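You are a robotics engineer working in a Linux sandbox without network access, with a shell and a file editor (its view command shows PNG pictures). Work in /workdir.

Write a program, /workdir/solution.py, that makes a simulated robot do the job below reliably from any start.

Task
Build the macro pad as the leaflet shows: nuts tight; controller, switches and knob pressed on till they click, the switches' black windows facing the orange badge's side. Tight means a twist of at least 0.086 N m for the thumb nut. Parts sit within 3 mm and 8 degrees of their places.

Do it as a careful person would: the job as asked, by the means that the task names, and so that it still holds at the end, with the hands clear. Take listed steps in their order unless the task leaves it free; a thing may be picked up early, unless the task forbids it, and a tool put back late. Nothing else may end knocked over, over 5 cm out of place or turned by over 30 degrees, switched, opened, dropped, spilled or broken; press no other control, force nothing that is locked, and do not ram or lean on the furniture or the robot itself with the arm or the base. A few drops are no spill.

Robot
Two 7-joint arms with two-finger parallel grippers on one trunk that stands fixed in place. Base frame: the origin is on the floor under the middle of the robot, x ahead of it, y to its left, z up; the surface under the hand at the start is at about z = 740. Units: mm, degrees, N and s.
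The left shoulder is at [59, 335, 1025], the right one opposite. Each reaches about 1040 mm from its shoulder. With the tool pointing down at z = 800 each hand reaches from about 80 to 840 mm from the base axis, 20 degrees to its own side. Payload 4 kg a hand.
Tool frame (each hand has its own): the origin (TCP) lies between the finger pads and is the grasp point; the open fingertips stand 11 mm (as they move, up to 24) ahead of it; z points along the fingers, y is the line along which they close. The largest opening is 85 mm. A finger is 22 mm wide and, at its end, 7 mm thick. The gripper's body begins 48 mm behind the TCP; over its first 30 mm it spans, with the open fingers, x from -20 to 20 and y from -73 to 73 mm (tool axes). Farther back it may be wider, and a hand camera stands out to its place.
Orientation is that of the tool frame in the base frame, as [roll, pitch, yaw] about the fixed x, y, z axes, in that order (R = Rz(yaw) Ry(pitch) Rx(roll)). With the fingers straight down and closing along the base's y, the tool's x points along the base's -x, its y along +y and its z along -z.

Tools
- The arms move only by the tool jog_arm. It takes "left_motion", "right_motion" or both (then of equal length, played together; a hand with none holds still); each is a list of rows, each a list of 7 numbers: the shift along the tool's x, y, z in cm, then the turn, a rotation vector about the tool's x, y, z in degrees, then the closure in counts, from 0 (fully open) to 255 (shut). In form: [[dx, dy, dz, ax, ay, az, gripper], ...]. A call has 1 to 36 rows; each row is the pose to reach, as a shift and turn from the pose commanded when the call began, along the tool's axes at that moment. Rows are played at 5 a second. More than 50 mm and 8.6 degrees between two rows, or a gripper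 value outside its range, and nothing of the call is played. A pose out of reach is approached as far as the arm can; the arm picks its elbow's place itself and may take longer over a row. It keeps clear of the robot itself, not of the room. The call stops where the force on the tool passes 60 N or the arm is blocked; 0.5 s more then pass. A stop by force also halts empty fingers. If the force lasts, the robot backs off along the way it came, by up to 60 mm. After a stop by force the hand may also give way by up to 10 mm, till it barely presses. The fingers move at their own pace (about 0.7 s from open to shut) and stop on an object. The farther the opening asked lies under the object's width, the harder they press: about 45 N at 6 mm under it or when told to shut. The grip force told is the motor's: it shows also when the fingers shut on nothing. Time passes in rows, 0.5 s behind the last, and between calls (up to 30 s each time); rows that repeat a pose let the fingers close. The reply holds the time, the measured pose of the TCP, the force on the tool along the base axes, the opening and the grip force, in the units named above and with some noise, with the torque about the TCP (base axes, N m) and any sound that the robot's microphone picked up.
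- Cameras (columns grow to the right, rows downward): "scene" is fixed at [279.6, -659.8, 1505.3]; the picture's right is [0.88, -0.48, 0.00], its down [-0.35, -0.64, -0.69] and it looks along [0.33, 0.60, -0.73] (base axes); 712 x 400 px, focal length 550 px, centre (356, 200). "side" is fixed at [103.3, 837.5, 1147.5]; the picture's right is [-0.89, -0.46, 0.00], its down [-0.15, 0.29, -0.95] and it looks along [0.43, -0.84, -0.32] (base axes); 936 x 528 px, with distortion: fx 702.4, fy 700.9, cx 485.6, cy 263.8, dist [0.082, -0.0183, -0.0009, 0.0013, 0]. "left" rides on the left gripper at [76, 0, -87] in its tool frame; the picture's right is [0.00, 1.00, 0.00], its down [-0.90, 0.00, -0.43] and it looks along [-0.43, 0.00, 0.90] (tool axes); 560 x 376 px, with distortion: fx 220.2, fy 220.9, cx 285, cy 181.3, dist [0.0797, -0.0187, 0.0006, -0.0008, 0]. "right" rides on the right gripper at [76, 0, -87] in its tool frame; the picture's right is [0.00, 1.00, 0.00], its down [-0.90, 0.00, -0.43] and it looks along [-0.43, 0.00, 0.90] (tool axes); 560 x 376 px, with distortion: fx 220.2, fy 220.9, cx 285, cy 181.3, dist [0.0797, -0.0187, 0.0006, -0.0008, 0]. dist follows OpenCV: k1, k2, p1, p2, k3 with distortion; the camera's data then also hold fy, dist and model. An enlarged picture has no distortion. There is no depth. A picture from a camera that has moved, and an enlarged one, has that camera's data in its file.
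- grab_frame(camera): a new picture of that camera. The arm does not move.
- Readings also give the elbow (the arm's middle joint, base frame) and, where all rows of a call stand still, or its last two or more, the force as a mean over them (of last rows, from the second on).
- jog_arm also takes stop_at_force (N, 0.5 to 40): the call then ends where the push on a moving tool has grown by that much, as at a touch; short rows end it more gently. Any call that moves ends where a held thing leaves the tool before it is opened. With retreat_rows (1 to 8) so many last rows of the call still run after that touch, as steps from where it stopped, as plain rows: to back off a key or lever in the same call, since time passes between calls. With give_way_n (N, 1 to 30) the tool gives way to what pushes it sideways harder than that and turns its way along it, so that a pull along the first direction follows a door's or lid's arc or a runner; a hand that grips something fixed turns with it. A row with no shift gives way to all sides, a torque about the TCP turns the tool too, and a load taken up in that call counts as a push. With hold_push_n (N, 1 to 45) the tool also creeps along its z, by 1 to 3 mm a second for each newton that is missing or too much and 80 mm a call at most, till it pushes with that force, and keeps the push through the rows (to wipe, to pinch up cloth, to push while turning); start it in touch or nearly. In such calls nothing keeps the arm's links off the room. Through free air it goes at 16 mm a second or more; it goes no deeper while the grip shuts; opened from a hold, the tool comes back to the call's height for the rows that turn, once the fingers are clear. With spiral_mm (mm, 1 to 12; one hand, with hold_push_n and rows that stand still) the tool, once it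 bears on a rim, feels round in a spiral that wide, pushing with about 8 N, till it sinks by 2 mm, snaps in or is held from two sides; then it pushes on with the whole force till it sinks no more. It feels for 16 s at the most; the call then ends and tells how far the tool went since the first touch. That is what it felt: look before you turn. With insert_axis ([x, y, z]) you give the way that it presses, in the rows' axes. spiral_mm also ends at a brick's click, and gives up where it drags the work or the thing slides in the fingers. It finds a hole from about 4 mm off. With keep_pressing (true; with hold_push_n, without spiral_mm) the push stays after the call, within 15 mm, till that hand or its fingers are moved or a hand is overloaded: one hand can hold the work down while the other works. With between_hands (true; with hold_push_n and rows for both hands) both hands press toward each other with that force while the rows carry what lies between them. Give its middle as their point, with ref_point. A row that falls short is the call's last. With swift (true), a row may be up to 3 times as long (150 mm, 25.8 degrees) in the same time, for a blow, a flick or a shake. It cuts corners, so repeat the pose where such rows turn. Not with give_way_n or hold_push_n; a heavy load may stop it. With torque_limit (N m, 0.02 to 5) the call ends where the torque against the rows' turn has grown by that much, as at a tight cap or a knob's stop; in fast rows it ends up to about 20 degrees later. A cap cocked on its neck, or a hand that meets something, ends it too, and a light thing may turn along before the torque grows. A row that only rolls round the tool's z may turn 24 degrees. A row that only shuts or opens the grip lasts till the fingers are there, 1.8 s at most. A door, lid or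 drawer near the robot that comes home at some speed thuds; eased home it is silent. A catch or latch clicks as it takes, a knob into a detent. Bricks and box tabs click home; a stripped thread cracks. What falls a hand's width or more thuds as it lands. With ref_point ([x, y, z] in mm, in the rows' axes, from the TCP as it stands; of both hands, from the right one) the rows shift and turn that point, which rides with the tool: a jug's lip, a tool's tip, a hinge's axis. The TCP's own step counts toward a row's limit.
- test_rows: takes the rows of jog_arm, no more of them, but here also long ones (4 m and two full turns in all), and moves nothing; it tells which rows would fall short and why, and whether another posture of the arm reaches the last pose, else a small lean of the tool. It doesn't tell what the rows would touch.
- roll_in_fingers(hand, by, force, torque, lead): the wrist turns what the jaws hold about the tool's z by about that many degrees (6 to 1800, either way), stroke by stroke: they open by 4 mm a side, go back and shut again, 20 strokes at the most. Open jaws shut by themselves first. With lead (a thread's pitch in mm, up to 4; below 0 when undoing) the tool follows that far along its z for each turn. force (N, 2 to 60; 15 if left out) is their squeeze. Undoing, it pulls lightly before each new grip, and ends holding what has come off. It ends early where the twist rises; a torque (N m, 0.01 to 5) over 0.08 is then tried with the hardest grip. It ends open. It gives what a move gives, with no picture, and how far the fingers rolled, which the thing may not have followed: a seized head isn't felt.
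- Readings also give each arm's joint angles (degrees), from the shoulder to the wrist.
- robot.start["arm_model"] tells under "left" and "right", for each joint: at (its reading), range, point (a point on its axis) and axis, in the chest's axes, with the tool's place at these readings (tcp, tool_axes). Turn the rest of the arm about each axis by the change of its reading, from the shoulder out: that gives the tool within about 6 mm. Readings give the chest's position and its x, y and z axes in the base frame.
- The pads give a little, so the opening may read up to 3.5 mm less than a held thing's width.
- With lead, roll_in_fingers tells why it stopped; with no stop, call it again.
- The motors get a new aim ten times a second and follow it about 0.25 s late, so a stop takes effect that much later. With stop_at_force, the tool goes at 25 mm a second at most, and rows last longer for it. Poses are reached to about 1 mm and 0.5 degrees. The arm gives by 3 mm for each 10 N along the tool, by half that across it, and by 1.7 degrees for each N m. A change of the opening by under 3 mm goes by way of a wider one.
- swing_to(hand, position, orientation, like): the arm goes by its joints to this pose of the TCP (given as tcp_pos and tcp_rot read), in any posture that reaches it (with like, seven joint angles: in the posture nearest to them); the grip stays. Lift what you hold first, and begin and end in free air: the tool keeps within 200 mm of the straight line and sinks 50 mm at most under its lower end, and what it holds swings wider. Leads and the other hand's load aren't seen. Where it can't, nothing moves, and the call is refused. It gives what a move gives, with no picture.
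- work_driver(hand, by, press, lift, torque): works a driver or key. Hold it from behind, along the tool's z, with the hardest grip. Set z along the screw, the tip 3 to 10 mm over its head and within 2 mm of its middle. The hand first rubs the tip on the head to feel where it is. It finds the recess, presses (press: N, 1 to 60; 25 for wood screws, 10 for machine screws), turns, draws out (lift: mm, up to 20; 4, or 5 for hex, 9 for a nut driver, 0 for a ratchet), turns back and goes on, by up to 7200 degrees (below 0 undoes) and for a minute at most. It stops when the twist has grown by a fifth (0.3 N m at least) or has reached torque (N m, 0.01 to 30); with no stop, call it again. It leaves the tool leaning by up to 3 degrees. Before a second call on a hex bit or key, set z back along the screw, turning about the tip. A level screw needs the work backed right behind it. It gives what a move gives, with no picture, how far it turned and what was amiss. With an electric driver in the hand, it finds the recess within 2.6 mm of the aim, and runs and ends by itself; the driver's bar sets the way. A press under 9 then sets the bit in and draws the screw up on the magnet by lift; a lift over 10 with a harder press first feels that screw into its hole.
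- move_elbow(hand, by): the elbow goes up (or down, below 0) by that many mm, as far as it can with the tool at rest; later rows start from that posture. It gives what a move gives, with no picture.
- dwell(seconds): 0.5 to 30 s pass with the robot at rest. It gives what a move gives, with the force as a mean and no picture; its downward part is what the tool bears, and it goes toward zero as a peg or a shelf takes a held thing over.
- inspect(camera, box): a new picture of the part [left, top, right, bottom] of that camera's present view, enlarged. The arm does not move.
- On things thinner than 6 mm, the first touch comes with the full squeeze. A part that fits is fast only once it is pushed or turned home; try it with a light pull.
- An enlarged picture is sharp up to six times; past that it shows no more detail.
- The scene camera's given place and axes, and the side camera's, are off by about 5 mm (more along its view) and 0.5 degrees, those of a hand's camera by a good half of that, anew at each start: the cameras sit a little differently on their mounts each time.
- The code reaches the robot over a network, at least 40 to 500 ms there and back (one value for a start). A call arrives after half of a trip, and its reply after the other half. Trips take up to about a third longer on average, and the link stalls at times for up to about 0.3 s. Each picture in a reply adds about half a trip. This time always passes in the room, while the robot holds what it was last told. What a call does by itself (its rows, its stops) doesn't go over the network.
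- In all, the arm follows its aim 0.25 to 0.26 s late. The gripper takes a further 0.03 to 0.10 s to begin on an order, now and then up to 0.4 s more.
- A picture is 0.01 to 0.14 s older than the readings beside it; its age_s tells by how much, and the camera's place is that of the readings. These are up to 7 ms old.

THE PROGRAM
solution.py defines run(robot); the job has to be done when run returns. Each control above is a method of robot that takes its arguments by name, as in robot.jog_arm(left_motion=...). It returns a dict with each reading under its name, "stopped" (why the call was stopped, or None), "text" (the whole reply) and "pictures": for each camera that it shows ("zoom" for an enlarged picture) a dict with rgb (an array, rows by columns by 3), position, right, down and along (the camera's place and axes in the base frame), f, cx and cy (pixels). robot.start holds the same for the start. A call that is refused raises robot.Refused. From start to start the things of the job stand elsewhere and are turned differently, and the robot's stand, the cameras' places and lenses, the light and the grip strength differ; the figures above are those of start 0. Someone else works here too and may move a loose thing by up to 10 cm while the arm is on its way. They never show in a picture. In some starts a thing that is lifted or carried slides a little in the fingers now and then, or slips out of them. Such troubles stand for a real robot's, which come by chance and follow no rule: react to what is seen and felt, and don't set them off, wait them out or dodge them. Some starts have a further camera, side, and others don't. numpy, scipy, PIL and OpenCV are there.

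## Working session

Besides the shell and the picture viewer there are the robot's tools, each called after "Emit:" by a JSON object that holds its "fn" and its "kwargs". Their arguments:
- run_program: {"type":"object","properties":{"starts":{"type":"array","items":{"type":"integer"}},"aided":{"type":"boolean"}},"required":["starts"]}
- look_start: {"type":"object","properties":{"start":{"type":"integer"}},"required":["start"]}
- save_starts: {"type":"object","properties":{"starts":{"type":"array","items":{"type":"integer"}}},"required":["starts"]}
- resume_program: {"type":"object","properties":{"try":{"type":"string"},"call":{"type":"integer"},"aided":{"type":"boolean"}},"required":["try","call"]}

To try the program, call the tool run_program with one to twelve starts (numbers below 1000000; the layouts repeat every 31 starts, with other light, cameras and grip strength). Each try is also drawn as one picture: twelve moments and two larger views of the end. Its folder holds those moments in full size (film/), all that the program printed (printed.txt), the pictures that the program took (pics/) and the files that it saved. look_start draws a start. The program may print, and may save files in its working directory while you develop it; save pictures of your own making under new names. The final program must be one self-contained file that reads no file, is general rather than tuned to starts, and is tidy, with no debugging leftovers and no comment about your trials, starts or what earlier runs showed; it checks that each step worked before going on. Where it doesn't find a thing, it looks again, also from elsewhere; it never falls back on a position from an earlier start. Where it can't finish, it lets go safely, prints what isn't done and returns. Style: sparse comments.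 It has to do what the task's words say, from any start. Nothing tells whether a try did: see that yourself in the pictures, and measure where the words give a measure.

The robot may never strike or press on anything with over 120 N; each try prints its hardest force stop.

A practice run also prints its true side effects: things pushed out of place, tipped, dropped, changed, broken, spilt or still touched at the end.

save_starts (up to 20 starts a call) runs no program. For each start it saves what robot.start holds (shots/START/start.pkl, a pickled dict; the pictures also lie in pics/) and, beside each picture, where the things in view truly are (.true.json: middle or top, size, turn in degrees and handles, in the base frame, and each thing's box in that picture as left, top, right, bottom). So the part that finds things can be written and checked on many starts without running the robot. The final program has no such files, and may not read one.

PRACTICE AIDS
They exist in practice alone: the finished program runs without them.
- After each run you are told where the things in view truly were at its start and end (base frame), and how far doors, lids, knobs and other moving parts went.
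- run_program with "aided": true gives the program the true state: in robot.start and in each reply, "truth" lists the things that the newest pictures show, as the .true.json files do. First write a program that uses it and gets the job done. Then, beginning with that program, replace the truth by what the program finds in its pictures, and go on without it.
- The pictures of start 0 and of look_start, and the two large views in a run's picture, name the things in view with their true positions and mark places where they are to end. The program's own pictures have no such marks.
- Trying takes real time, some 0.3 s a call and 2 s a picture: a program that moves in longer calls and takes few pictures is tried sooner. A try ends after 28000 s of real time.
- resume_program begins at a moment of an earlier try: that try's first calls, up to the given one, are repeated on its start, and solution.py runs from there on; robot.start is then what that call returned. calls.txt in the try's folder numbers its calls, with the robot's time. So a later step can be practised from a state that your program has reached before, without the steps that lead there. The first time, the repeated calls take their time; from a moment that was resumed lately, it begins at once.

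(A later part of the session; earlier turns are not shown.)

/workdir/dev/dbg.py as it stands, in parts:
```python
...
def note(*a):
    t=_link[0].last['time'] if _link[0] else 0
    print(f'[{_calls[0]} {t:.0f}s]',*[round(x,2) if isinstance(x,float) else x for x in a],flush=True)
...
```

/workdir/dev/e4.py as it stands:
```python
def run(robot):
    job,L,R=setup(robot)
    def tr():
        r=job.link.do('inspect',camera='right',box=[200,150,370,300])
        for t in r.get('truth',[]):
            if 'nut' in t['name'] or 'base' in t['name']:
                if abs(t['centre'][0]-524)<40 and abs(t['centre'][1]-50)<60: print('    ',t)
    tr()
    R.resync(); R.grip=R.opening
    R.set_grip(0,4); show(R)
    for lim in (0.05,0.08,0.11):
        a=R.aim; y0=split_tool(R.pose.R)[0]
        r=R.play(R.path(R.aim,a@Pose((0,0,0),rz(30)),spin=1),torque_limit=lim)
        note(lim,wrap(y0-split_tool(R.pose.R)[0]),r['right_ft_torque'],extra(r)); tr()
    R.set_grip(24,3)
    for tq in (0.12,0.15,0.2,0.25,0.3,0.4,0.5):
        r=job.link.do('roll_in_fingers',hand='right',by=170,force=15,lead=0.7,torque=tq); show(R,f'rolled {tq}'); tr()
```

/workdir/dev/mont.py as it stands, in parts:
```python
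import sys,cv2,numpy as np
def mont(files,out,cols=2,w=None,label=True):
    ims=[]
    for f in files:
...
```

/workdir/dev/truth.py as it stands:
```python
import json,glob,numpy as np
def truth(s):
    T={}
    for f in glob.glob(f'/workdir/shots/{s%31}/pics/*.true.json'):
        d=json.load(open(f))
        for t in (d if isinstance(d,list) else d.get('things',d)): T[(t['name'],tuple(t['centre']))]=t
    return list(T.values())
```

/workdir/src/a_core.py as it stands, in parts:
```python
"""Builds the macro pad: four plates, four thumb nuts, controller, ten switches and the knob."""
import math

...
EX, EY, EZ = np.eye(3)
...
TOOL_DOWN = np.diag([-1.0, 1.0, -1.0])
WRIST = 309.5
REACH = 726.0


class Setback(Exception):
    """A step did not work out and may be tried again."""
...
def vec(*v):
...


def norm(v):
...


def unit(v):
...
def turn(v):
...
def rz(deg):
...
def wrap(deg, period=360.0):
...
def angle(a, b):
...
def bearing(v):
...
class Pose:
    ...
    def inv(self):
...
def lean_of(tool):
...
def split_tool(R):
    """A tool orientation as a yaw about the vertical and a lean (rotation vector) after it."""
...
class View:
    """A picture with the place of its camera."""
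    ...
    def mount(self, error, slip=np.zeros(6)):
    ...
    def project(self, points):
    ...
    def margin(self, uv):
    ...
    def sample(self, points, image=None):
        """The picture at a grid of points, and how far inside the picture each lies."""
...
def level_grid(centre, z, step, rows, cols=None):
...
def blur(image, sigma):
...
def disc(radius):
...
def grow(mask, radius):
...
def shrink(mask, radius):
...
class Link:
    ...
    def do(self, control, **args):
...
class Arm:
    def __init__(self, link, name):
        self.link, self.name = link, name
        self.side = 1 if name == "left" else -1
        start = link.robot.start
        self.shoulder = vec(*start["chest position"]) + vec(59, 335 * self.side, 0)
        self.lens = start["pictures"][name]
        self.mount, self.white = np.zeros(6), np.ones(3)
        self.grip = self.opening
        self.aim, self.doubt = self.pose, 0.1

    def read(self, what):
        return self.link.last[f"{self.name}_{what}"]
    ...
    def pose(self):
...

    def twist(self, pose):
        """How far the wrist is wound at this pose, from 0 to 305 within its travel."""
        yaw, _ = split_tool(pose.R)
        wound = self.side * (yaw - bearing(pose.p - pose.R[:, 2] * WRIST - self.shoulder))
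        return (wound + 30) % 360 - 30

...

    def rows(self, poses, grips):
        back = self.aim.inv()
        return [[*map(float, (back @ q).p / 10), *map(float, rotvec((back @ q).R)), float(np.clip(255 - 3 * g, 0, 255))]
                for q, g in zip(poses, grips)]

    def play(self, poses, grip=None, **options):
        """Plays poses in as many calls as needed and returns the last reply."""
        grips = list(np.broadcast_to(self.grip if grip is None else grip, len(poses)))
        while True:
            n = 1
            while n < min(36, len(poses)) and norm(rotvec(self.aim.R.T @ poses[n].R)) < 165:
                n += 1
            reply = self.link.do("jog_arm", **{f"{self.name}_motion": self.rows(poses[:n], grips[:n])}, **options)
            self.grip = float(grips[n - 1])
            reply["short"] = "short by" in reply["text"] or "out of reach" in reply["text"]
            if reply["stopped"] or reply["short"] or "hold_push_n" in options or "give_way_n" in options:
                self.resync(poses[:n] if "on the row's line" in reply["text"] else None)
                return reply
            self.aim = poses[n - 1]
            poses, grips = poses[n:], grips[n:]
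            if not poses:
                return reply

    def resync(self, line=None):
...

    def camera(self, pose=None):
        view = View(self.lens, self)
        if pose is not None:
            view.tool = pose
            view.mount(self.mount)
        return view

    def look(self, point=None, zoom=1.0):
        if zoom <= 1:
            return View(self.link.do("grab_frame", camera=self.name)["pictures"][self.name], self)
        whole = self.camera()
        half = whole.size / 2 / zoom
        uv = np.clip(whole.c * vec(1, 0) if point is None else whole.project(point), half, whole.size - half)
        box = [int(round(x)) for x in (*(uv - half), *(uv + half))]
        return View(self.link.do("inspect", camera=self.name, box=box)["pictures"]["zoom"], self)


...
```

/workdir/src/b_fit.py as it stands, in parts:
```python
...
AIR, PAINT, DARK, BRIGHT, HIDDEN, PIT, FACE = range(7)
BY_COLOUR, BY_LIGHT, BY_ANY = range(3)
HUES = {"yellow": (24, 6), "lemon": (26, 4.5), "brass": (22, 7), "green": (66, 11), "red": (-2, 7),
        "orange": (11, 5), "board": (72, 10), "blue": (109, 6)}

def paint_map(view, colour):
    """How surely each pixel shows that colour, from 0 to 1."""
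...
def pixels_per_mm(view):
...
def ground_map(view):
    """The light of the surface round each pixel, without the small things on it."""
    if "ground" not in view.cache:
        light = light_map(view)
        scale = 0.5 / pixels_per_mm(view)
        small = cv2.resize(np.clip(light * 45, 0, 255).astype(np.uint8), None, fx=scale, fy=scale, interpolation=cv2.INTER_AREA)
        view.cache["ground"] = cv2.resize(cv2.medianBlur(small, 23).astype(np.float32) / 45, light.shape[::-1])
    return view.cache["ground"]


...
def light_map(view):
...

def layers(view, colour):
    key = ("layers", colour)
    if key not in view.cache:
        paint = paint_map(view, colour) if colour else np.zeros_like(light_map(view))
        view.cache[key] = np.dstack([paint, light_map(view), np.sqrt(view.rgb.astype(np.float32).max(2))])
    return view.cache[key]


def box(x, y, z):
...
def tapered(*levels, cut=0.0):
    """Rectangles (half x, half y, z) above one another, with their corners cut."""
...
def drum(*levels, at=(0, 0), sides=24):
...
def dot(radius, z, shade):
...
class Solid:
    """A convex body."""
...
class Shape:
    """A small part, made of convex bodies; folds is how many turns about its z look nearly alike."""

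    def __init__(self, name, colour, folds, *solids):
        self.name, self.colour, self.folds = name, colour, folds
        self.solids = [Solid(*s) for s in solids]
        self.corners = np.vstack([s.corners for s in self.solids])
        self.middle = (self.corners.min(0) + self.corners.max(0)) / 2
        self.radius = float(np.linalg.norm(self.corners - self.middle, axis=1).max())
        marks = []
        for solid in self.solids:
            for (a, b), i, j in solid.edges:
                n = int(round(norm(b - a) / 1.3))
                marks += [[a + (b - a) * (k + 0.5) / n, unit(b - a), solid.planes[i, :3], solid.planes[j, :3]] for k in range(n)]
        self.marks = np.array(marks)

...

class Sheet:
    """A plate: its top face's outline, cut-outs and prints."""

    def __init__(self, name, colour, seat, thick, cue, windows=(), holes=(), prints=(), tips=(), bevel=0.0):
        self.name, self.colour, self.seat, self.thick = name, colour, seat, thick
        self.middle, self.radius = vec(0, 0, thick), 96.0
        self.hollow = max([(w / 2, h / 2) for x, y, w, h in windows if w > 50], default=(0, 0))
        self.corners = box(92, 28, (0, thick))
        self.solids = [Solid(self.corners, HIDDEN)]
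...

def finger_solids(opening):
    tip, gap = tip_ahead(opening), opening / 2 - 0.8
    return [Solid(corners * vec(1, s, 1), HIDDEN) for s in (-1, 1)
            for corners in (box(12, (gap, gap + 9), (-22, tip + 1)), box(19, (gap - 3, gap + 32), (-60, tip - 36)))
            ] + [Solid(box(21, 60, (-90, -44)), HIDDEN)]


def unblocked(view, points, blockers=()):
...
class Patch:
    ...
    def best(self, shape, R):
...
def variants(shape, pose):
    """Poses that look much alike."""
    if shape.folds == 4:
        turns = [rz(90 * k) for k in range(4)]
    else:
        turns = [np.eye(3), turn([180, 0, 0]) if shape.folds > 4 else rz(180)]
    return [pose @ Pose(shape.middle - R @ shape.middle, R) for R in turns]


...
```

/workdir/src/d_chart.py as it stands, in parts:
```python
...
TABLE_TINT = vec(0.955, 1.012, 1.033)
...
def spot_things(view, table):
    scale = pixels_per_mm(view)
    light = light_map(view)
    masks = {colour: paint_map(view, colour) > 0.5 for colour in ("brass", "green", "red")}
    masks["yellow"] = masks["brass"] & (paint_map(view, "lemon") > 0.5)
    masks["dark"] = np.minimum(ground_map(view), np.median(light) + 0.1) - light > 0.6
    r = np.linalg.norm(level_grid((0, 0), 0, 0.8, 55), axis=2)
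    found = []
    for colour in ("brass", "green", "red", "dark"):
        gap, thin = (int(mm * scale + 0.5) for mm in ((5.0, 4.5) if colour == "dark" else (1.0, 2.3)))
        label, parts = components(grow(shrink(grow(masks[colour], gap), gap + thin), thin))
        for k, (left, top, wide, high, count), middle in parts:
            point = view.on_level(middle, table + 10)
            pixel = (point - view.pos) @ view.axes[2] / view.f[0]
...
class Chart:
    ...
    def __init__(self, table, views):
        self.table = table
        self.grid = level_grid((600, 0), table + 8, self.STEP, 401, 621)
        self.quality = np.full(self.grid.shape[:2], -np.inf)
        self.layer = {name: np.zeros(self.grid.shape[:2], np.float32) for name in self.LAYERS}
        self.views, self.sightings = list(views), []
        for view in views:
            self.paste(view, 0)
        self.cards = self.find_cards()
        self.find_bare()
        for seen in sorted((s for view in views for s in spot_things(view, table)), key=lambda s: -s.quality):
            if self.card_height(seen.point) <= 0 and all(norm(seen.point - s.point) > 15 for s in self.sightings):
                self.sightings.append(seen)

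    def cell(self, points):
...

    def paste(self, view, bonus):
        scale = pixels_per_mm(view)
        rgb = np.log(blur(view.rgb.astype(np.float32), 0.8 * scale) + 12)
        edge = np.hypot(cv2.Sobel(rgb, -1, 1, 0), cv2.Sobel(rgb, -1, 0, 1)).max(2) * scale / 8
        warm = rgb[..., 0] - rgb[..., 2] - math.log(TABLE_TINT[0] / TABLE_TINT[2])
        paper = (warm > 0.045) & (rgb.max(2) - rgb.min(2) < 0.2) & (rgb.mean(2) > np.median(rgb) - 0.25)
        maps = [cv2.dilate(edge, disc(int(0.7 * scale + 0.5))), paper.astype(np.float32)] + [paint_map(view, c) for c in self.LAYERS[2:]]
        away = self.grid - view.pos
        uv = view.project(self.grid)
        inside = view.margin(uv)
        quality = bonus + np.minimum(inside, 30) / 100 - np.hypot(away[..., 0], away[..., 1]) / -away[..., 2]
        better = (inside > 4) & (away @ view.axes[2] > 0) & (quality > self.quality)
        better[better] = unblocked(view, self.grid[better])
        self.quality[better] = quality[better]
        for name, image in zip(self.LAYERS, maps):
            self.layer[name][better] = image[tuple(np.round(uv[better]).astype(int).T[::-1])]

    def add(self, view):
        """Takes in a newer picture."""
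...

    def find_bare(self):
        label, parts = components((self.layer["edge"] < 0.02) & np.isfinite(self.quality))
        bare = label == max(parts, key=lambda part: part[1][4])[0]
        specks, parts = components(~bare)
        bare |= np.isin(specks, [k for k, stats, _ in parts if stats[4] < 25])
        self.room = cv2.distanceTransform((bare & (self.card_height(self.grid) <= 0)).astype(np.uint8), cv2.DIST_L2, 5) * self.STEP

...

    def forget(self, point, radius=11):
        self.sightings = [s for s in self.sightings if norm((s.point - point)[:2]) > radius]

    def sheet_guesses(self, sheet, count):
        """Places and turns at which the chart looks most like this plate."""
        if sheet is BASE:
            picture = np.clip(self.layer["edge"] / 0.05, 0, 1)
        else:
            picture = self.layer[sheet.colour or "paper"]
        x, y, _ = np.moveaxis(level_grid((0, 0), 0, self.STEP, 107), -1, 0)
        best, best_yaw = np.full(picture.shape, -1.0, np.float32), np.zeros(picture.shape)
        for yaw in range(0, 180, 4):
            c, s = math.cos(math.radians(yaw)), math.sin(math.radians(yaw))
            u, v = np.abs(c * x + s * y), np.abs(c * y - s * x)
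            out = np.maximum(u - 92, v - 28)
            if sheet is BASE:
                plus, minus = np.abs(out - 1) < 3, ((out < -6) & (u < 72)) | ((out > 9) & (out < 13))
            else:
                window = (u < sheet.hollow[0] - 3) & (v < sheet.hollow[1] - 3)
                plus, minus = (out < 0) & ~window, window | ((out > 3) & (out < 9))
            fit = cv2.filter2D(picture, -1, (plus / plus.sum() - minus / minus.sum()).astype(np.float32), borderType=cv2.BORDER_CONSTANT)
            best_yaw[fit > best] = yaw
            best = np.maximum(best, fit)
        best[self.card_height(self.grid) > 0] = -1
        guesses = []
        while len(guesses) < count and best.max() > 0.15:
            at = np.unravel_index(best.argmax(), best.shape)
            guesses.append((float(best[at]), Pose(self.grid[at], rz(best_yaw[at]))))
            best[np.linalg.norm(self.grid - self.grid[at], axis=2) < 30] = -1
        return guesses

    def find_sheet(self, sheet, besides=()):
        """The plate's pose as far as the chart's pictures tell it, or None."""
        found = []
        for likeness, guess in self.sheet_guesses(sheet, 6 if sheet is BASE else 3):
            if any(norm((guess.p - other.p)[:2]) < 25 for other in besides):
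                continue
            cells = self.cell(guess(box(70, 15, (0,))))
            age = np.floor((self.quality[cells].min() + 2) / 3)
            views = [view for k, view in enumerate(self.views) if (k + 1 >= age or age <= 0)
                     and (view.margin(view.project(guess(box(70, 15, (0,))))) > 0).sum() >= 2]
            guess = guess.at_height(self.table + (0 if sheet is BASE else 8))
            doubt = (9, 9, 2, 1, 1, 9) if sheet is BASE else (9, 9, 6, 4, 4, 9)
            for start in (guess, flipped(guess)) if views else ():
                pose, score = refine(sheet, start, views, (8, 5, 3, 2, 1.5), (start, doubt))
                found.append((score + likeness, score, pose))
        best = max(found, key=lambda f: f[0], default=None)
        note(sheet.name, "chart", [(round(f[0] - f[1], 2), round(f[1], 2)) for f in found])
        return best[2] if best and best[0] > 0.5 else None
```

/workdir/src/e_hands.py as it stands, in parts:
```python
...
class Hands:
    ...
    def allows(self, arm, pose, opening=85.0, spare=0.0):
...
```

```bash
cd /workdir/dev; python3 -c "
from truth import truth
import pickle
seen=set()
for s in range(16):
  for t in truth(s):
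    if t['name'] not in seen: seen.add(t['name']); print(s,t)
for s in (1,3,4,7,12,13,14,15): print(s,[(t['name'],t['centre'],t['yaw'],t['tilt'],t['foot_top_z']) for t in truth(s) if 'board' in t['name'] or 'base' in t['name']])
for s in range(16):
  d=pickle.load(open(f'/workdir/shots/{s}/start.pkl','rb')); print(s,d['left_joint angles'],d['right_joint angles'],d['chest position'])
import numpy; print(numpy.__version__)
"; grep -n "roll_in" e4.py; head -c 600 ../runs/018_start0/calls.txt; tail -3 ../runs/018_start0/calls.txt | cut -c1-300
```

```text
0 {'name': 'steel base', 'centre': [543.0, 10.0, 754.0], 'size': [184.0, 56.0, 28.0], 'yaw': -90.0, 'tilt': 0, 'foot_top_z': [740.0, 768.0], 'box': [89, 133, 232, 173]}
0 {'name': 'bottom frame', 'centre': [635.0, 303.0, 754.0], 'size': [184.0, 56.0, 5.0], 'yaw': -78.0, 'tilt': 0, 'foot_top_z': [752.0, 757.0], 'box': [299, 184, 420, 233]}
0 {'name': 'pad circuit board', 'centre': [552.0, 285.0, 762.0], 'size': [184.0, 56.0, 20.0], 'yaw': -78.0, 'tilt': 0, 'foot_top_z': [752.0, 772.0], 'box': [289, 129, 420, 189]}
0 {'name': 'spacer frame', 'centre': [469.0, 267.0, 754.0], 'size': [184.0, 56.0, 4.0], 'yaw': -78.0, 'tilt': 0, 'foot_top_z': [752.0, 756.0], 'box': [276, 58, 426, 136]}
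0 {'name': 'switch plate', 'centre': [718.0, 320.0, 753.0], 'size': [184.0, 56.0, 2.0], 'yaw': -78.0, 'tilt': 0, 'foot_top_z': [752.0, 753.0], 'box': [308, 227, 417, 269]}
0 {'name': 'thumb nut', 'centre': [451.0, 21.0, 745.0], 'size': [16.0, 16.0, 11.0], 'yaw': 120.0, 'tilt': 0, 'foot_top_z': [740.0, 751.0], 'box': [149, 77, 165, 92]}
0 {'name': 'plug-in controller', 'centre': [626.0, -178.0, 750.0], 'size': [18.0, 34.0, 11.0], 'yaw': 85.0, 'tilt': 0, 'foot_top_z': [744.0, 755.0], 'box': [39, 196, 64, 215]}
0 {'name': 'pad switch', 'centre': [630.0, -39.0, 747.0], 'size': [16.0, 16.0, 14.0], 'yaw': -107.0, 'tilt': 0, 'foot_top_z': [740.0, 755.0], 'box': [140, 200, 153, 211]}
1 [('steel base', [540.0, 87.0, 754.0], -178.0, 0, [740.0, 768.0]), ('pad circuit board', [502.0, 270.0, 750.0], -70.0, 0, [740.0, 760.0])]
3 [('steel base', [648.0, 78.0, 754.0], -177.0, 0, [740.0, 768.0]), ('pad circuit board', [830.0, 253.0, 758.0], -30.0, 5, [740.0, 776.0])]
4 [('steel base', [490.0, 148.0, 754.0], 1.0, 0, [740.0, 768.0]), ('pad circuit board', [734.0, 358.0, 758.0], -170.0, 5, [740.0, 777.0])]
7 [('steel base', [694.0, 30.0, 754.0], 61.0, 0, [740.0, 768.0]), ('pad circuit board', [572.0, 3.0, 750.0], 84.0, 0, [740.0, 760.0])]
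12 [('steel base', [467.0, 68.0, 754.0], -1.0, 0, [740.0, 768.0]), ('pad circuit board', [822.0, 424.0, 759.0], 24.0, 6, [740.0, 779.0])]
13 [('steel base', [723.0, -8.0, 754.0], 117.0, 0, [740.0, 768.0]), ('pad circuit board', [628.0, 235.0, 762.0], -97.0, 0, [752.0, 772.0])]
14 [('steel base', [403.0, 146.0, 754.0], -176.0, 0, [740.0, 768.0]), ('pad circuit board', [594.0, 40.0, 750.0], -5.0, 0, [740.0, 760.0])]
15 [('steel base', [543.0, -2.0, 754.0], -85.0, 0, [740.0, 768.0]), ('pad circuit board', [360.0, 125.0, 750.0], 101.0, 0, [740.0, 760.0])]
0 [-7.3, 31.6, -41.0, 84.6, 21.2, 71.8, 143.8] [-25.8, 32.1, -59.9, 90.5, 28.6, 74.2, 141.6] [0.0, 0.2, 1024.6]
1 [-33.5, 36.4, -66.5, 86.3, 33.7, 79.3, 144.8] [-1.6, 19.5, -40.1, 81.6, 12.5, 83.4, 141.7] [-0.0, 0.0, 1024.7]
2 [-45.4, 30.3, -77.5, 91.7, 29.9, 82.1, 145.3] [-15.3, 31.8, -49.7, 87.1, 24.9, 72.6, 142.4] [0.0, 0.0, 1024.9]
3 [-36.2, 25.9, -66.7, 84.5, 23.8, 85.0, 149.6] [-8.5, 18.1, -44.8, 85.8, 12.8, 81.3, 143.2] [0.0, -0.0, 1024.8]
4 [-2.9, 28.4, -34.7, 78.9, 16.1, 77.7, 148.0] [-34.3, 36.0, -77.4, 86.2, 35.1, 85.7, 136.8] [-0.0, 0.0, 1024.7]
5 [-24.8, 32.4, -44.2, 81.1, 22.7, 75.6, 159.4] [-9.9, 19.5, -49.0, 83.3, 14.7, 83.8, 140.9] [0.1, 0.0, 1024.8]
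6 [-28.8, 36.2, -72.3, 85.1, 34.5, 83.7, 136.0] [-2.7, 19.3, -41.1, 81.5, 12.6, 83.8, 141.8] [-0.1, 0.0, 1024.8]
7 [-8.3, 35.5, -49.3, 80.9, 27.0, 75.8, 137.8] [-16.4, 30.6, -50.4, 85.8, 24.0, 74.8, 143.6] [0.1, -0.2, 1024.8]
8 [-28.4, 35.1, -50.6, 82.9, 27.4, 74.8, 155.8] [-10.8, 32.4, -49.1, 80.5, 24.5, 78.0, 141.1] [-0.0, -0.3, 1024.7]
9 [-15.9, 38.5, -61.9, 82.0, 33.9, 79.6, 133.2] [-33.5, 30.9, -73.0, 80.7, 29.5, 89.4, 142.7] [0.1, 0.1, 1024.9]
10 [-13.0, 32.2, -47.6, 86.6, 24.4, 72.0, 142.2] [-33.5, 43.6, -68.4, 81.9, 40.4, 81.5, 144.9] [0.2, 0.0, 1024.8]
11 [-12.7, 28.1, -46.5, 79.1, 20.2, 81.3, 146.6] [-36.7, 36.2, -79.4, 87.3, 35.6, 85.9, 136.8] [0.0, 0.1, 1024.6]
12 [-20.1, 38.2, -56.1, 80.5, 31.7, 77.9, 143.2] [-8.4, 30.4, -46.4, 75.0, 21.7, 83.4, 143.6] [0.1, 0.1, 1024.8]
13 [5.1, 28.6, -26.6, 73.6, 12.6, 80.6, 149.1] [119.3, -38.8, 77.4, 94.1, 37.8, 94.5, 138.2] [0.1, -0.0, 1024.8]
14 [-6.9, 24.1, -32.4, 83.0, 13.0, 76.6, 153.8] [-30.0, 33.2, -69.5, 85.5, 31.1, 82.7, 139.7] [0.1, 0.1, 1024.8]
15 [-3.4, 30.8, -40.9, 74.2, 19.8, 82.1, 143.9] [-34.4, 30.5, -73.4, 80.7, 29.1, 89.7, 143.3] [0.1, 0.1, 1024.8]
2.3.5
17:        r=job.link.do('roll_in_fingers',hand='right',by=170,force=15,lead=0.7,torque=tq); show(R,f'rolled {tq}'); tr()
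1 2.0 s jog_arm
2 4.3 s jog_arm
3 6.4 s jog_arm
4 7.5 s jog_arm
5 9.0 s jog_arm
6 9.5 s inspect
7 11.6 s jog_arm
8 11.8 s inspect
9 14.2 s jog_arm
10 14.6 s inspect
11 18.6 s jog_arm
12 18.8 s inspect
13 22.7 s jog_arm
14 23.1 s inspect
15 25.2 s jog_arm
16 25.4 s inspect
17 31.2 s jog_arm
18 31.4 s inspect
19 34.3 s jog_arm
20 34.7 s inspect
21 38.8 s jog_arm
22 39.0 s inspect
23 41.7 s jog_arm
24 42.1 s inspect
25 46.8 s jog_arm
26 48.6 s jog_arm
27 50.6 s jog_arm
28 51.9 s jog_arm
29 55.0 s jog_arm
30 55.5 s inspect
31 57.1 s jog_arm
32 58.3 s jog_arm
33 59.6 s jog_arm
34 61.0 s jog_arm
35 154 494.4 s inspect
155 519.5 s roll_in_fingers
156 520.0 s inspect
```

```bash
cd /workdir; cp -r src dev/src_old; python3 - <<'E'
import re
p='src/a_core.py'; s=open(p).read()
a=s.index('    def twist(self, pose):'); b=s.index('    def rows(self, poses, grips):')
s=s[:a]+'''    def forearm(self, pose):
        """The forearm's direction in the tool's axes, with the elbow up."""
        to_wrist = pose.p - pose.R[:, 2] * WRIST - self.shoulder
        d = norm(to_wrist)
        along = to_wrist / d
        near = (UPPER_ARM ** 2 - FOREARM ** 2 + d * d) / (2 * d)
        elbow = along * near + unit(EZ - along * along[2]) * math.sqrt(max(UPPER_ARM ** 2 - near ** 2, 0))
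        return unit(to_wrist - elbow) @ pose.R

    def twist(self, pose):
        """How far the wrist is wound at this pose."""
        middle = 175 - self.read("joint angles")[6] if pose is self.aim else 158
        return middle + wrap(self.side * bearing(-self.forearm(pose)) - middle)

    def reaches(self, pose, spare=0.0):
        wrist = pose.p - pose.R[:, 2] * WRIST
        if not 260 < norm(wrist - self.shoulder) < REACH - spare or wrist[0] < 215 or self.side * wrist[1] < -285:
            return False
        slack = 0.4 * lean_of(pose)
        return slack - 3 <= self.twist(pose) <= 315 - slack and 24 < angle(self.forearm(pose), EZ) < 110

    def path(self, a, b, step=45.0, spin=8.0):
        """Poses from a to b that turn the way the wrist's travel allows."""
        (yaw_a, lean_a), (yaw_b, lean_b) = split_tool(a.R), split_tool(b.R)

        def between(by, n):
            return [Pose(a.p + (b.p - a.p) * t, turn(lean_a + (lean_b - lean_a) * t) @ rz(yaw_a + by * t) @ TOOL_DOWN)
                    for t in np.arange(1, n + 1) / n]

        by, leaning = wrap(yaw_b - yaw_a), norm(lean_b - lean_a)
        if abs(by) > 20 or norm(b.p - a.p) > 80:
            twists = [self.twist(q) for q in [a] + between(by, 8)]
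            by += self.side * 360 * round((twists[-1] - twists[0] - wrap(np.diff(twists)).sum()) / 360)
        return between(by, max(1, math.ceil(norm(b.p - a.p) / step), math.ceil(math.hypot(abs(by) + leaning / 2, leaning) / spin)))

'''+s[b:]
s=s.replace('WRIST = 309.5\n','UPPER_ARM, FOREARM, WRIST = 421.0, 314.5, 309.5\n')
s=s.replace('REACH = 726.0\n','REACH = 726.0\nEASY_POSTURE = [-15, 25, -20, 110, 10, 50, 150]\n')
s=s.replace('''        self.aim, self.doubt = self.pose, 0.1
''','''        self.aim, self.doubt = self.pose, 0.1
        self.load = self.held = None
''')
s=s.replace('''                self.resync(poses[:n] if "on the row's line" in reply["text"] else None)
                return reply
''','''                self.resync(poses[:n] if "on the row's line" in reply["text"] else None)
                if self.load and "left the tool" in reply["text"]:
                    raise Setback(f"the {self.load.name} slipped out of the fingers")
                return reply
''')
s=s.replace(''' or "hold_push_n" in options or "give_way_n" in options:''',''' or "hold_push_n" in options:''')
s=s.replace('''    def camera(self, pose=None):
        view = View(self.lens, self)
        if pose is not None:
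            view.tool = pose
            view.mount(self.mount)
        return view

''','''    def holds(self):
        return self.opening > self.grip + 2.5

    def untangle(self):
        """Changes to the usual posture of the joints if the arm is in another."""
        joints = self.read("joint angles")
        if min(joints[1], joints[5]) < -5 or max(abs(joints[0]), abs(joints[2]), abs(joints[4])) > 100:
            self.link.do("swing_to", hand=self.name, position=self.read("tcp_pos"), orientation=self.read("tcp_rot"), like=EASY_POSTURE)
            self.resync()

''')
s=s.replace('whole = self.camera()','whole = View(self.lens, self)')
open(p,'w').write(s)

p='src/b_fit.py'; s=open(p).read()
s=s.replace('''    def __init__(self, name, colour, folds, *solids):
        self.name, self.colour, self.folds = name, colour, folds
''','''    def __init__(self, name, colour, folds, hold, *solids):
        self.name, self.colour, self.folds, self.hold = name, colour, folds, hold
        self.round = folds > 4
''')
s=s.replace('turn([180, 0, 0]) if shape.folds > 4 else','turn([180, 0, 0]) if shape.round else')
a=s.index('class Sheet:'); b=s.index('def finger_solids')
s=s[:a]+'''class Flat:
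    """Edges on level faces. Each mark: a point, the way out across the edge, its cue and the height of the wall below it."""

    def __init__(self, marks, colour=None):
        self.marks, self.colour = np.array(marks), colour
        self.middle = vec(0, 0, np.median(self.marks[:, 2]))

    def outline(self, eye):
        at, out = self.marks[:, :3], np.c_[self.marks[:, 3:5], np.zeros(len(self.marks))]
        sight = unit(at - eye)
        keep = (-(sight * out).sum(1) * self.marks[:, 6] < 0.12) & (sight[:, 2] < -0.3)
        across = unit(np.cross(sight, np.cross(EZ, out)))
        across *= np.sign((across * out).sum(1))[:, None]
        return at[keep], across[keep], self.marks[keep, 5].astype(int)


def ring(x, y, r, sides=16):
    return [(vec(x, y) + r * n, n) for n in drum((1, 0), sides=sides)[:, :2]]


def border(x, y, half_x, half_y, corner):
    sides = ((vec(1, 0), half_y, half_x), (vec(-1, 0), half_y, half_x), (vec(0, 1), half_x, half_y), (vec(0, -1), half_x, half_y))
    return [(vec(x, y) + n * out + n[::-1] * s, n) for n, half, out in sides
            for s in np.linspace(corner - half, half - corner, int((half - corner) / 1.5) + 1)]


def spots(places, z, radius, sides=16):
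    """Marks for round spots that are brighter than their surroundings."""
    return [(*p, z, *n, BY_LIGHT, 0) for x, y in places for p, n in ring(x, y, radius, sides)]


class Sheet(Flat):
    """A plate. Each handle: where the fingertips go, the way they close, and the width and top of what they meet."""

    def __init__(self, name, colour, seat, thick, cue, windows=(), holes=(), prints=(), handles=(), bevel=0.0):
        marks = [(*p, thick, *n, cue, thick) for p, n in border(0, 0, HALF_LENGTH - bevel, HALF_WIDTH - bevel, 6 - bevel)]
        for x, y, w, h in windows:
            marks += [(*p, thick, *-n, cue, thick) for p, n in border(x, y, w / 2, h / 2, 1)]
        for x, y in holes:
            marks += [(*p, thick, *-n, BY_LIGHT if prints else cue, thick) for p, n in ring(x, y, 2.4)]
        super().__init__(marks + list(prints), colour)
        self.name, self.seat, self.thick = name, seat, thick
        self.hollow = max([(w / 2, h / 2) for x, y, w, h in windows if w > 50], default=(0, 0))
        self.corners = box(HALF_LENGTH, HALF_WIDTH, (0, thick))
        self.solids = [Solid(self.corners, HIDDEN)]
        self.handles = [(vec(x, 0, max(thick - 8, -1.8)), 0, 2 * HALF_WIDTH, thick) for x in (0, 20, -20, 40, -40, 62, -62)] + list(handles)


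def beyond(pose, points):
    """How far points lie outside the outline of a plate at this pose."""
    local = np.abs(pose.inv()(points))
    return np.maximum(local[..., 0] - HALF_LENGTH, local[..., 1] - HALF_WIDTH)


'''+s[b:]
s=s.replace('''BY_COLOUR, BY_LIGHT, BY_ANY = range(3)
''','''BY_COLOUR, BY_LIGHT, BY_ANY = range(3)
HALF_LENGTH, HALF_WIDTH = 92.0, 28.0
''')
s=s.replace('''def layers(view, colour):''','''def edge_map(view):
    if "edge" not in view.cache:
        scale = pixels_per_mm(view)
        rgb = np.log(blur(view.rgb.astype(np.float32), 0.8 * scale) + 12)
        edge = np.hypot(cv2.Sobel(rgb, -1, 1, 0), cv2.Sobel(rgb, -1, 0, 1)).max(2) * scale / 8
        view.cache["edge"] = cv2.dilate(edge, disc(int(0.7 * scale + 0.5)))
    return view.cache["edge"]


def dark_mask(view):
    light = light_map(view)
    return np.minimum(ground_map(view), np.median(light) + 0.1) - light > 0.6


def layers(view, colour):''')
open(p,'w').write(s)

p='src/d_chart.py'; s=open(p).read()
s=s.replace('''    light = light_map(view)
    masks = {''','''    masks = {''')
s=s.replace('''masks["dark"] = np.minimum(ground_map(view), np.median(light) + 0.1) - light > 0.6''','''masks["dark"] = dark_mask(view)''')
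a=s.index('    def paste(self, view, bonus):'); b=s.index('    def find_bare(self):')
s=s[:a]+'''    def paste(self, view):
        rgb = np.log(blur(view.rgb.astype(np.float32), 0.8 * pixels_per_mm(view)) + 12)
        warm = rgb[..., 0] - rgb[..., 2] - math.log(TABLE_TINT[0] / TABLE_TINT[2])
        paper = (warm > 0.045) & (rgb.max(2) - rgb.min(2) < 0.2) & (rgb.mean(2) > np.median(rgb) - 0.25)
        maps = [edge_map(view), paper.astype(np.float32)] + [paint_map(view, c) for c in self.LAYERS[2:]]
        away = self.grid - view.pos
        uv = view.project(self.grid)
        inside = view.margin(uv)
        quality = np.minimum(inside, 30) / 100 - np.hypot(away[..., 0], away[..., 1]) / -away[..., 2]
        better = (inside > 4) & (away @ view.axes[2] > 0) & (quality > self.quality)
        better[better] = unblocked(view, self.grid[better])
        self.quality[better] = quality[better]
        for name, image in zip(self.LAYERS, maps):
            self.layer[name][better] = image[tuple(np.round(uv[better]).astype(int).T[::-1])]

'''+s[b:]
s=s.replace('self.paste(view, 0)','self.paste(view)')
s=s.replace('''    def forget(self, point, radius=11):
        self.sightings = [s for s in self.sightings if norm((s.point - point)[:2]) > radius]
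''','''    def forget(self, point, radius=13):
        self.sightings = [s for s in self.sightings if norm((s.point - point)[:2]) > radius]

    def occupy(self, pose):
        self.room = np.minimum(self.room, np.maximum(beyond(pose, self.grid), 0))
''')
s=s.replace('''            cells = self.cell(guess(box(70, 15, (0,))))
            age = np.floor((self.quality[cells].min() + 2) / 3)
            views = [view for k, view in enumerate(self.views) if (k + 1 >= age or age <= 0)
                     and (view.margin(view.project(guess(box(70, 15, (0,))))) > 0).sum() >= 2]
''','''            views = [view for view in self.views if (view.margin(view.project(guess(box(70, 15, (0,))))) > 0).sum() >= 2]
''')
s=s.replace('''        note(sheet.name, "chart", [(round(f[0] - f[1], 2), round(f[1], 2)) for f in found])
''','''        note(sheet.name, "chart", best and (round(best[0] - best[1], 2), round(best[1], 2), best[2]))
''')
s=s.replace('out = np.maximum(u - 92, v - 28)','out = np.maximum(u - HALF_LENGTH, v - HALF_WIDTH)')
s+='''

class Clutter:
    """Rough heights of whatever lies round a part, from pictures taken from above."""

    def __init__(self, views, corners, table, half):
        self.table = table
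        self.grid = level_grid(corners.mean(0), table + 9, 1.0, 2 * half + 1)
        self.height = np.zeros(self.grid.shape[:2])
        self.vivid = np.zeros(self.grid.shape[:2], bool)
        nearest = np.full(self.height.shape, np.inf)
        for view in views:
            scale = pixels_per_mm(view)
            own = cv2.fillConvexPoly(np.zeros(view.rgb.shape[:2], np.uint8), cv2.convexHull(view.project(corners).astype(np.int32)), 1)
            vivid = np.max([paint_map(view, colour) for colour in ("brass", "green", "red")], 0) > 0.5
            vivid = grow(shrink(vivid, int(scale)), int(2 * scale))
            tall = vivid | grow(shrink(dark_mask(view), int(3 * scale)), int(3 * scale))
            image = np.dstack([np.where(tall, 16, 11 * np.clip((edge_map(view) - 0.035) / 0.04, 0, 1)), vivid])
            image[grow(own, int(2.6 * scale))] = 0
            seen, inside = view.sample(self.grid, image.astype(np.float32))
            away = np.where(inside > 2, np.linalg.norm((self.grid - view.pos)[..., :2], axis=2), np.inf)
            better = away < nearest
            nearest[better], self.height[better], self.vivid[better] = away[better], seen[better, 0], seen[better, 1] > 0.5

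    def add_plate(self, pose, top):
        surface = pose.p[2] - self.table + top - (self.grid - pose.p)[..., :2] @ pose.R[:2, 2]
        self.height = np.where(beyond(pose, self.grid) < 1, surface + 8 * self.vivid, self.height)

    def cost(self, points):
        """How deep these points sink into other things, on average."""
        index = np.clip(np.round(points[:, :2] - self.grid[0, 0, :2]).astype(int), 0, len(self.height) - 1)
        return float(np.clip(self.height[tuple(index.T)] + self.table - points[:, 2], 0, 6).mean())
'''
open(p,'w').write(s)
E
cat > src/c_parts.py <<'E'


# ---------------------------------------------------------------- the kit, in the frame of the steel base

STUDS = [(-82, 19), (-82, -19), (82, 15), (82, -15)]
STUD_TOP = 28.0
DECK = 21.6
KEYS = [((col - 2) * 19.05, row * 9.525) for row in (1, -1) for col in range(5)]
GREEN_KEYS = [KEYS[5], KEYS[4]]
WINDOWS = [(-61, 6.8, 21.4, 36.4), (61, 0, 14.6, 14.6)]
STUD_TIPS = spots(STUDS, STUD_TOP, 1.08)
SOCKETS = spots([(-61.1 + x, 5.8 + 2.54 * (k - 5.5)) for x in (-7.62, 7.62) for k in range(12)], 25.1, 0.5, 4)

BASE = Sheet("steel base", None, 0.0, 10.0, BY_ANY, prints=STUD_TIPS, bevel=0.3)
PLATES = [
    Sheet("bottom frame", "orange", 10.0, 5.0, BY_COLOUR, [(0, 0, 142, 40)], STUDS,
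          handles=[(vec(x, 0, -1.0), 90, 21.0, 5.0) for x in (-81.5, 81.5)]),
    Sheet("circuit board", "board", 15.0, 1.6, BY_COLOUR, (), STUDS, spots(STUDS, 1.6, 4.2),
          handles=[(vec(-61.1, 5.8, 6.0), 90, 17.8, 10.1)]),
    Sheet("spacer frame", None, 16.6, 3.5, BY_LIGHT, [(0, 0, 96, 39)] + WINDOWS, STUDS,
          handles=[(vec(-81.85, 5, -1.8), 90, 20.3, 3.5)]),
    Sheet("switch plate", "blue", 20.1, 1.5, BY_COLOUR, [(x, y, 14.4, 14.4) for x, y in KEYS] + WINDOWS, STUDS,
          handles=[(vec(-81.85, 5, -2.5), 90, 20.3, 1.5)]),
]

# For mounting: where the fingertips go, the turn of their closing line, the width there, and how far above its seat the part hovers.
# For moving it about: the part's waist and its widths there along x and y.
Hold = namedtuple("Hold", "tips closing width hover waist spans")


def switch_shape(colour):
    """The origin is under the flange; the window is on the -y side."""
    return Shape(
        f"{colour} switch", colour, 4, Hold((0, 0, 3.7), 0, 10.6, 9.5, (0, 0, 0.4), (15.4, 15.4)),
        (box(7.8, 7.8, (0, 0.8)), DARK),
        (tapered((7.3, 7.3, 0.8), (5.8, 4.9, 6.2), cut=0.6), PAINT),
        (tapered((6.95, 6.95, 0), (6.95, 6.95, -2.1), (6.1, 6.1, -5.2), cut=0.3), DARK),
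        (drum((1.95, -5.2), (1.95, -7.0), (1.2, -8.25), sides=8), DARK),
        (box(2.9, (-6.5, -5.0), (1.8, 5.2)), DARK),
        (tapered((2.0, 2.0, 6.2), (2.0, 2.0, 9.8), cut=1.35), PAINT))


YELLOW, GREEN = switch_shape("yellow"), switch_shape("green")
NUT = Shape(
    "thumb nut", "brass", 360, Hold((0, 0, 5.5), 0, 15.6, 9.0, (0, 0, 7.5), (15.6, 15.6)),
    (drum((7.9, 3.0), (7.9, 10.5)), PAINT), (drum((4.8, 0), (4.8, 3.0)), PAINT),
    dot(7.9, 10.5, FACE), dot(2.15, 10.53, PIT), dot(4.8, 0, FACE), dot(2.15, -0.03, PIT))
KNOB = Shape(
    "knob", "red", 360, Hold((0, 0, 7.0), 0, 17.7, 13.0, (0, 0, 9.0), (17.7, 17.7)),
    (drum((8.8, 0), (8.8, 15.3), (8.55, 16.0)), PAINT), dot(3.1, 0, PIT))
CONTROLLER = Shape(
    "controller", None, 1, Hold((0, -6.7, 5.0), 90, 18.1, 6.5, (0, 0, 7.0), (18.1, 33.5)),
    (box(9, 16.5, (6.2, 7.8)), DARK),
    *[(box((s * 6.35, s * 8.9), (-16.1, 14.3), (3.9, 6.2)), DARK) for s in (-1, 1)],
    *[(box((s * 7.2, s * 8.05), (-15.2, 13.6), (0, 3.9)), HIDDEN) for s in (-1, 1)],
    (box(4.45, (10, 17.4), (7.8, 11)), HIDDEN),
    *[(box(half, span, (7.8, 7.84)), BRIGHT) for half, span in ((2.4, (1.6, 6.4)), (2.8, (-6.3, 0.8)), (4.8, (-9.1, -6.8)), (4, (-11.6, -9.1)))])
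SHAPES = [NUT, CONTROLLER, GREEN, YELLOW, KNOB]

# A place on the pad for a part, with the marks that show where exactly it is.
Slot = namedtuple("Slot", "name shape pose marks")
SLOTS = [Slot(f"thumb nut {k + 1}", NUT, Pose((*STUDS[n], DECK)), Flat(spots([STUDS[n]], STUD_TOP, 1.08))) for k, n in enumerate((0, 3, 1, 2))]
SLOTS.append(Slot("controller", CONTROLLER, Pose((-61.2, 6.7, 21.5)), Flat(SOCKETS)))
SLOTS += [Slot(f"green switch {k + 1}", GREEN, Pose((*key, DECK)), None) for k, key in enumerate(GREEN_KEYS)]
SLOTS += [Slot(f"yellow switch {k + 1}", YELLOW, Pose((*key, DECK)), None) for k, key in enumerate(key for key in KEYS if key not in GREEN_KEYS)]
SLOTS.append(Slot("knob", KNOB, Pose((61, 0, 25.2)), Flat(spots([(61, 0)], 34.8, 1.6))))
E
sed -i 's/^import math$/import math\nfrom collections import namedtuple/' src/a_core.py
cd dev; python3 - <<'E'
from mont import mont
import glob
print(glob.glob('/workdir/pics/*')[:20]); print(glob.glob('/workdir/runs/00[2-6]*/*')[:40])
E
```

```text
[]
['/workdir/runs/002_start0/film', '/workdir/runs/002_start0/calls.txt', '/workdir/runs/002_start0/solution.py', '/workdir/runs/002_start0/printed.txt', '/workdir/runs/002_start0/pics', '/workdir/runs/002_start0/film.png', '/workdir/runs/003_start0/film', '/workdir/runs/003_start0/calls.txt', '/workdir/runs/003_start0/solution.py', '/workdir/runs/003_start0/printed.txt', '/workdir/runs/003_start0/pics', '/workdir/runs/003_start0/film.png', '/workdir/runs/006_start0/film', '/workdir/runs/006_start0/calls.txt', '/workdir/runs/006_start0/solution.py', '/workdir/runs/006_start0/printed.txt', '/workdir/runs/006_start0/shots.pkl', '/workdir/runs/006_start0/pics', '/workdir/runs/006_start0/film.png', '/workdir/runs/004_start0/film', '/workdir/runs/004_start0/calls.txt', '/workdir/runs/004_start0/solution.py',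 '/workdir/runs/004_start0/printed.txt', '/workdir/runs/004_start0/pics', '/workdir/runs/004_start0/film.png', '/workdir/runs/005_start0/film', '/workdir/runs/005_start0/calls.txt', '/workdir/runs/005_start0/solution.py', '/workdir/runs/005_start0/printed.txt', '/workdir/runs/005_start0/shots.pkl', '/workdir/runs/005_start0/pics', '/workdir/runs/005_start0/film.png']
```

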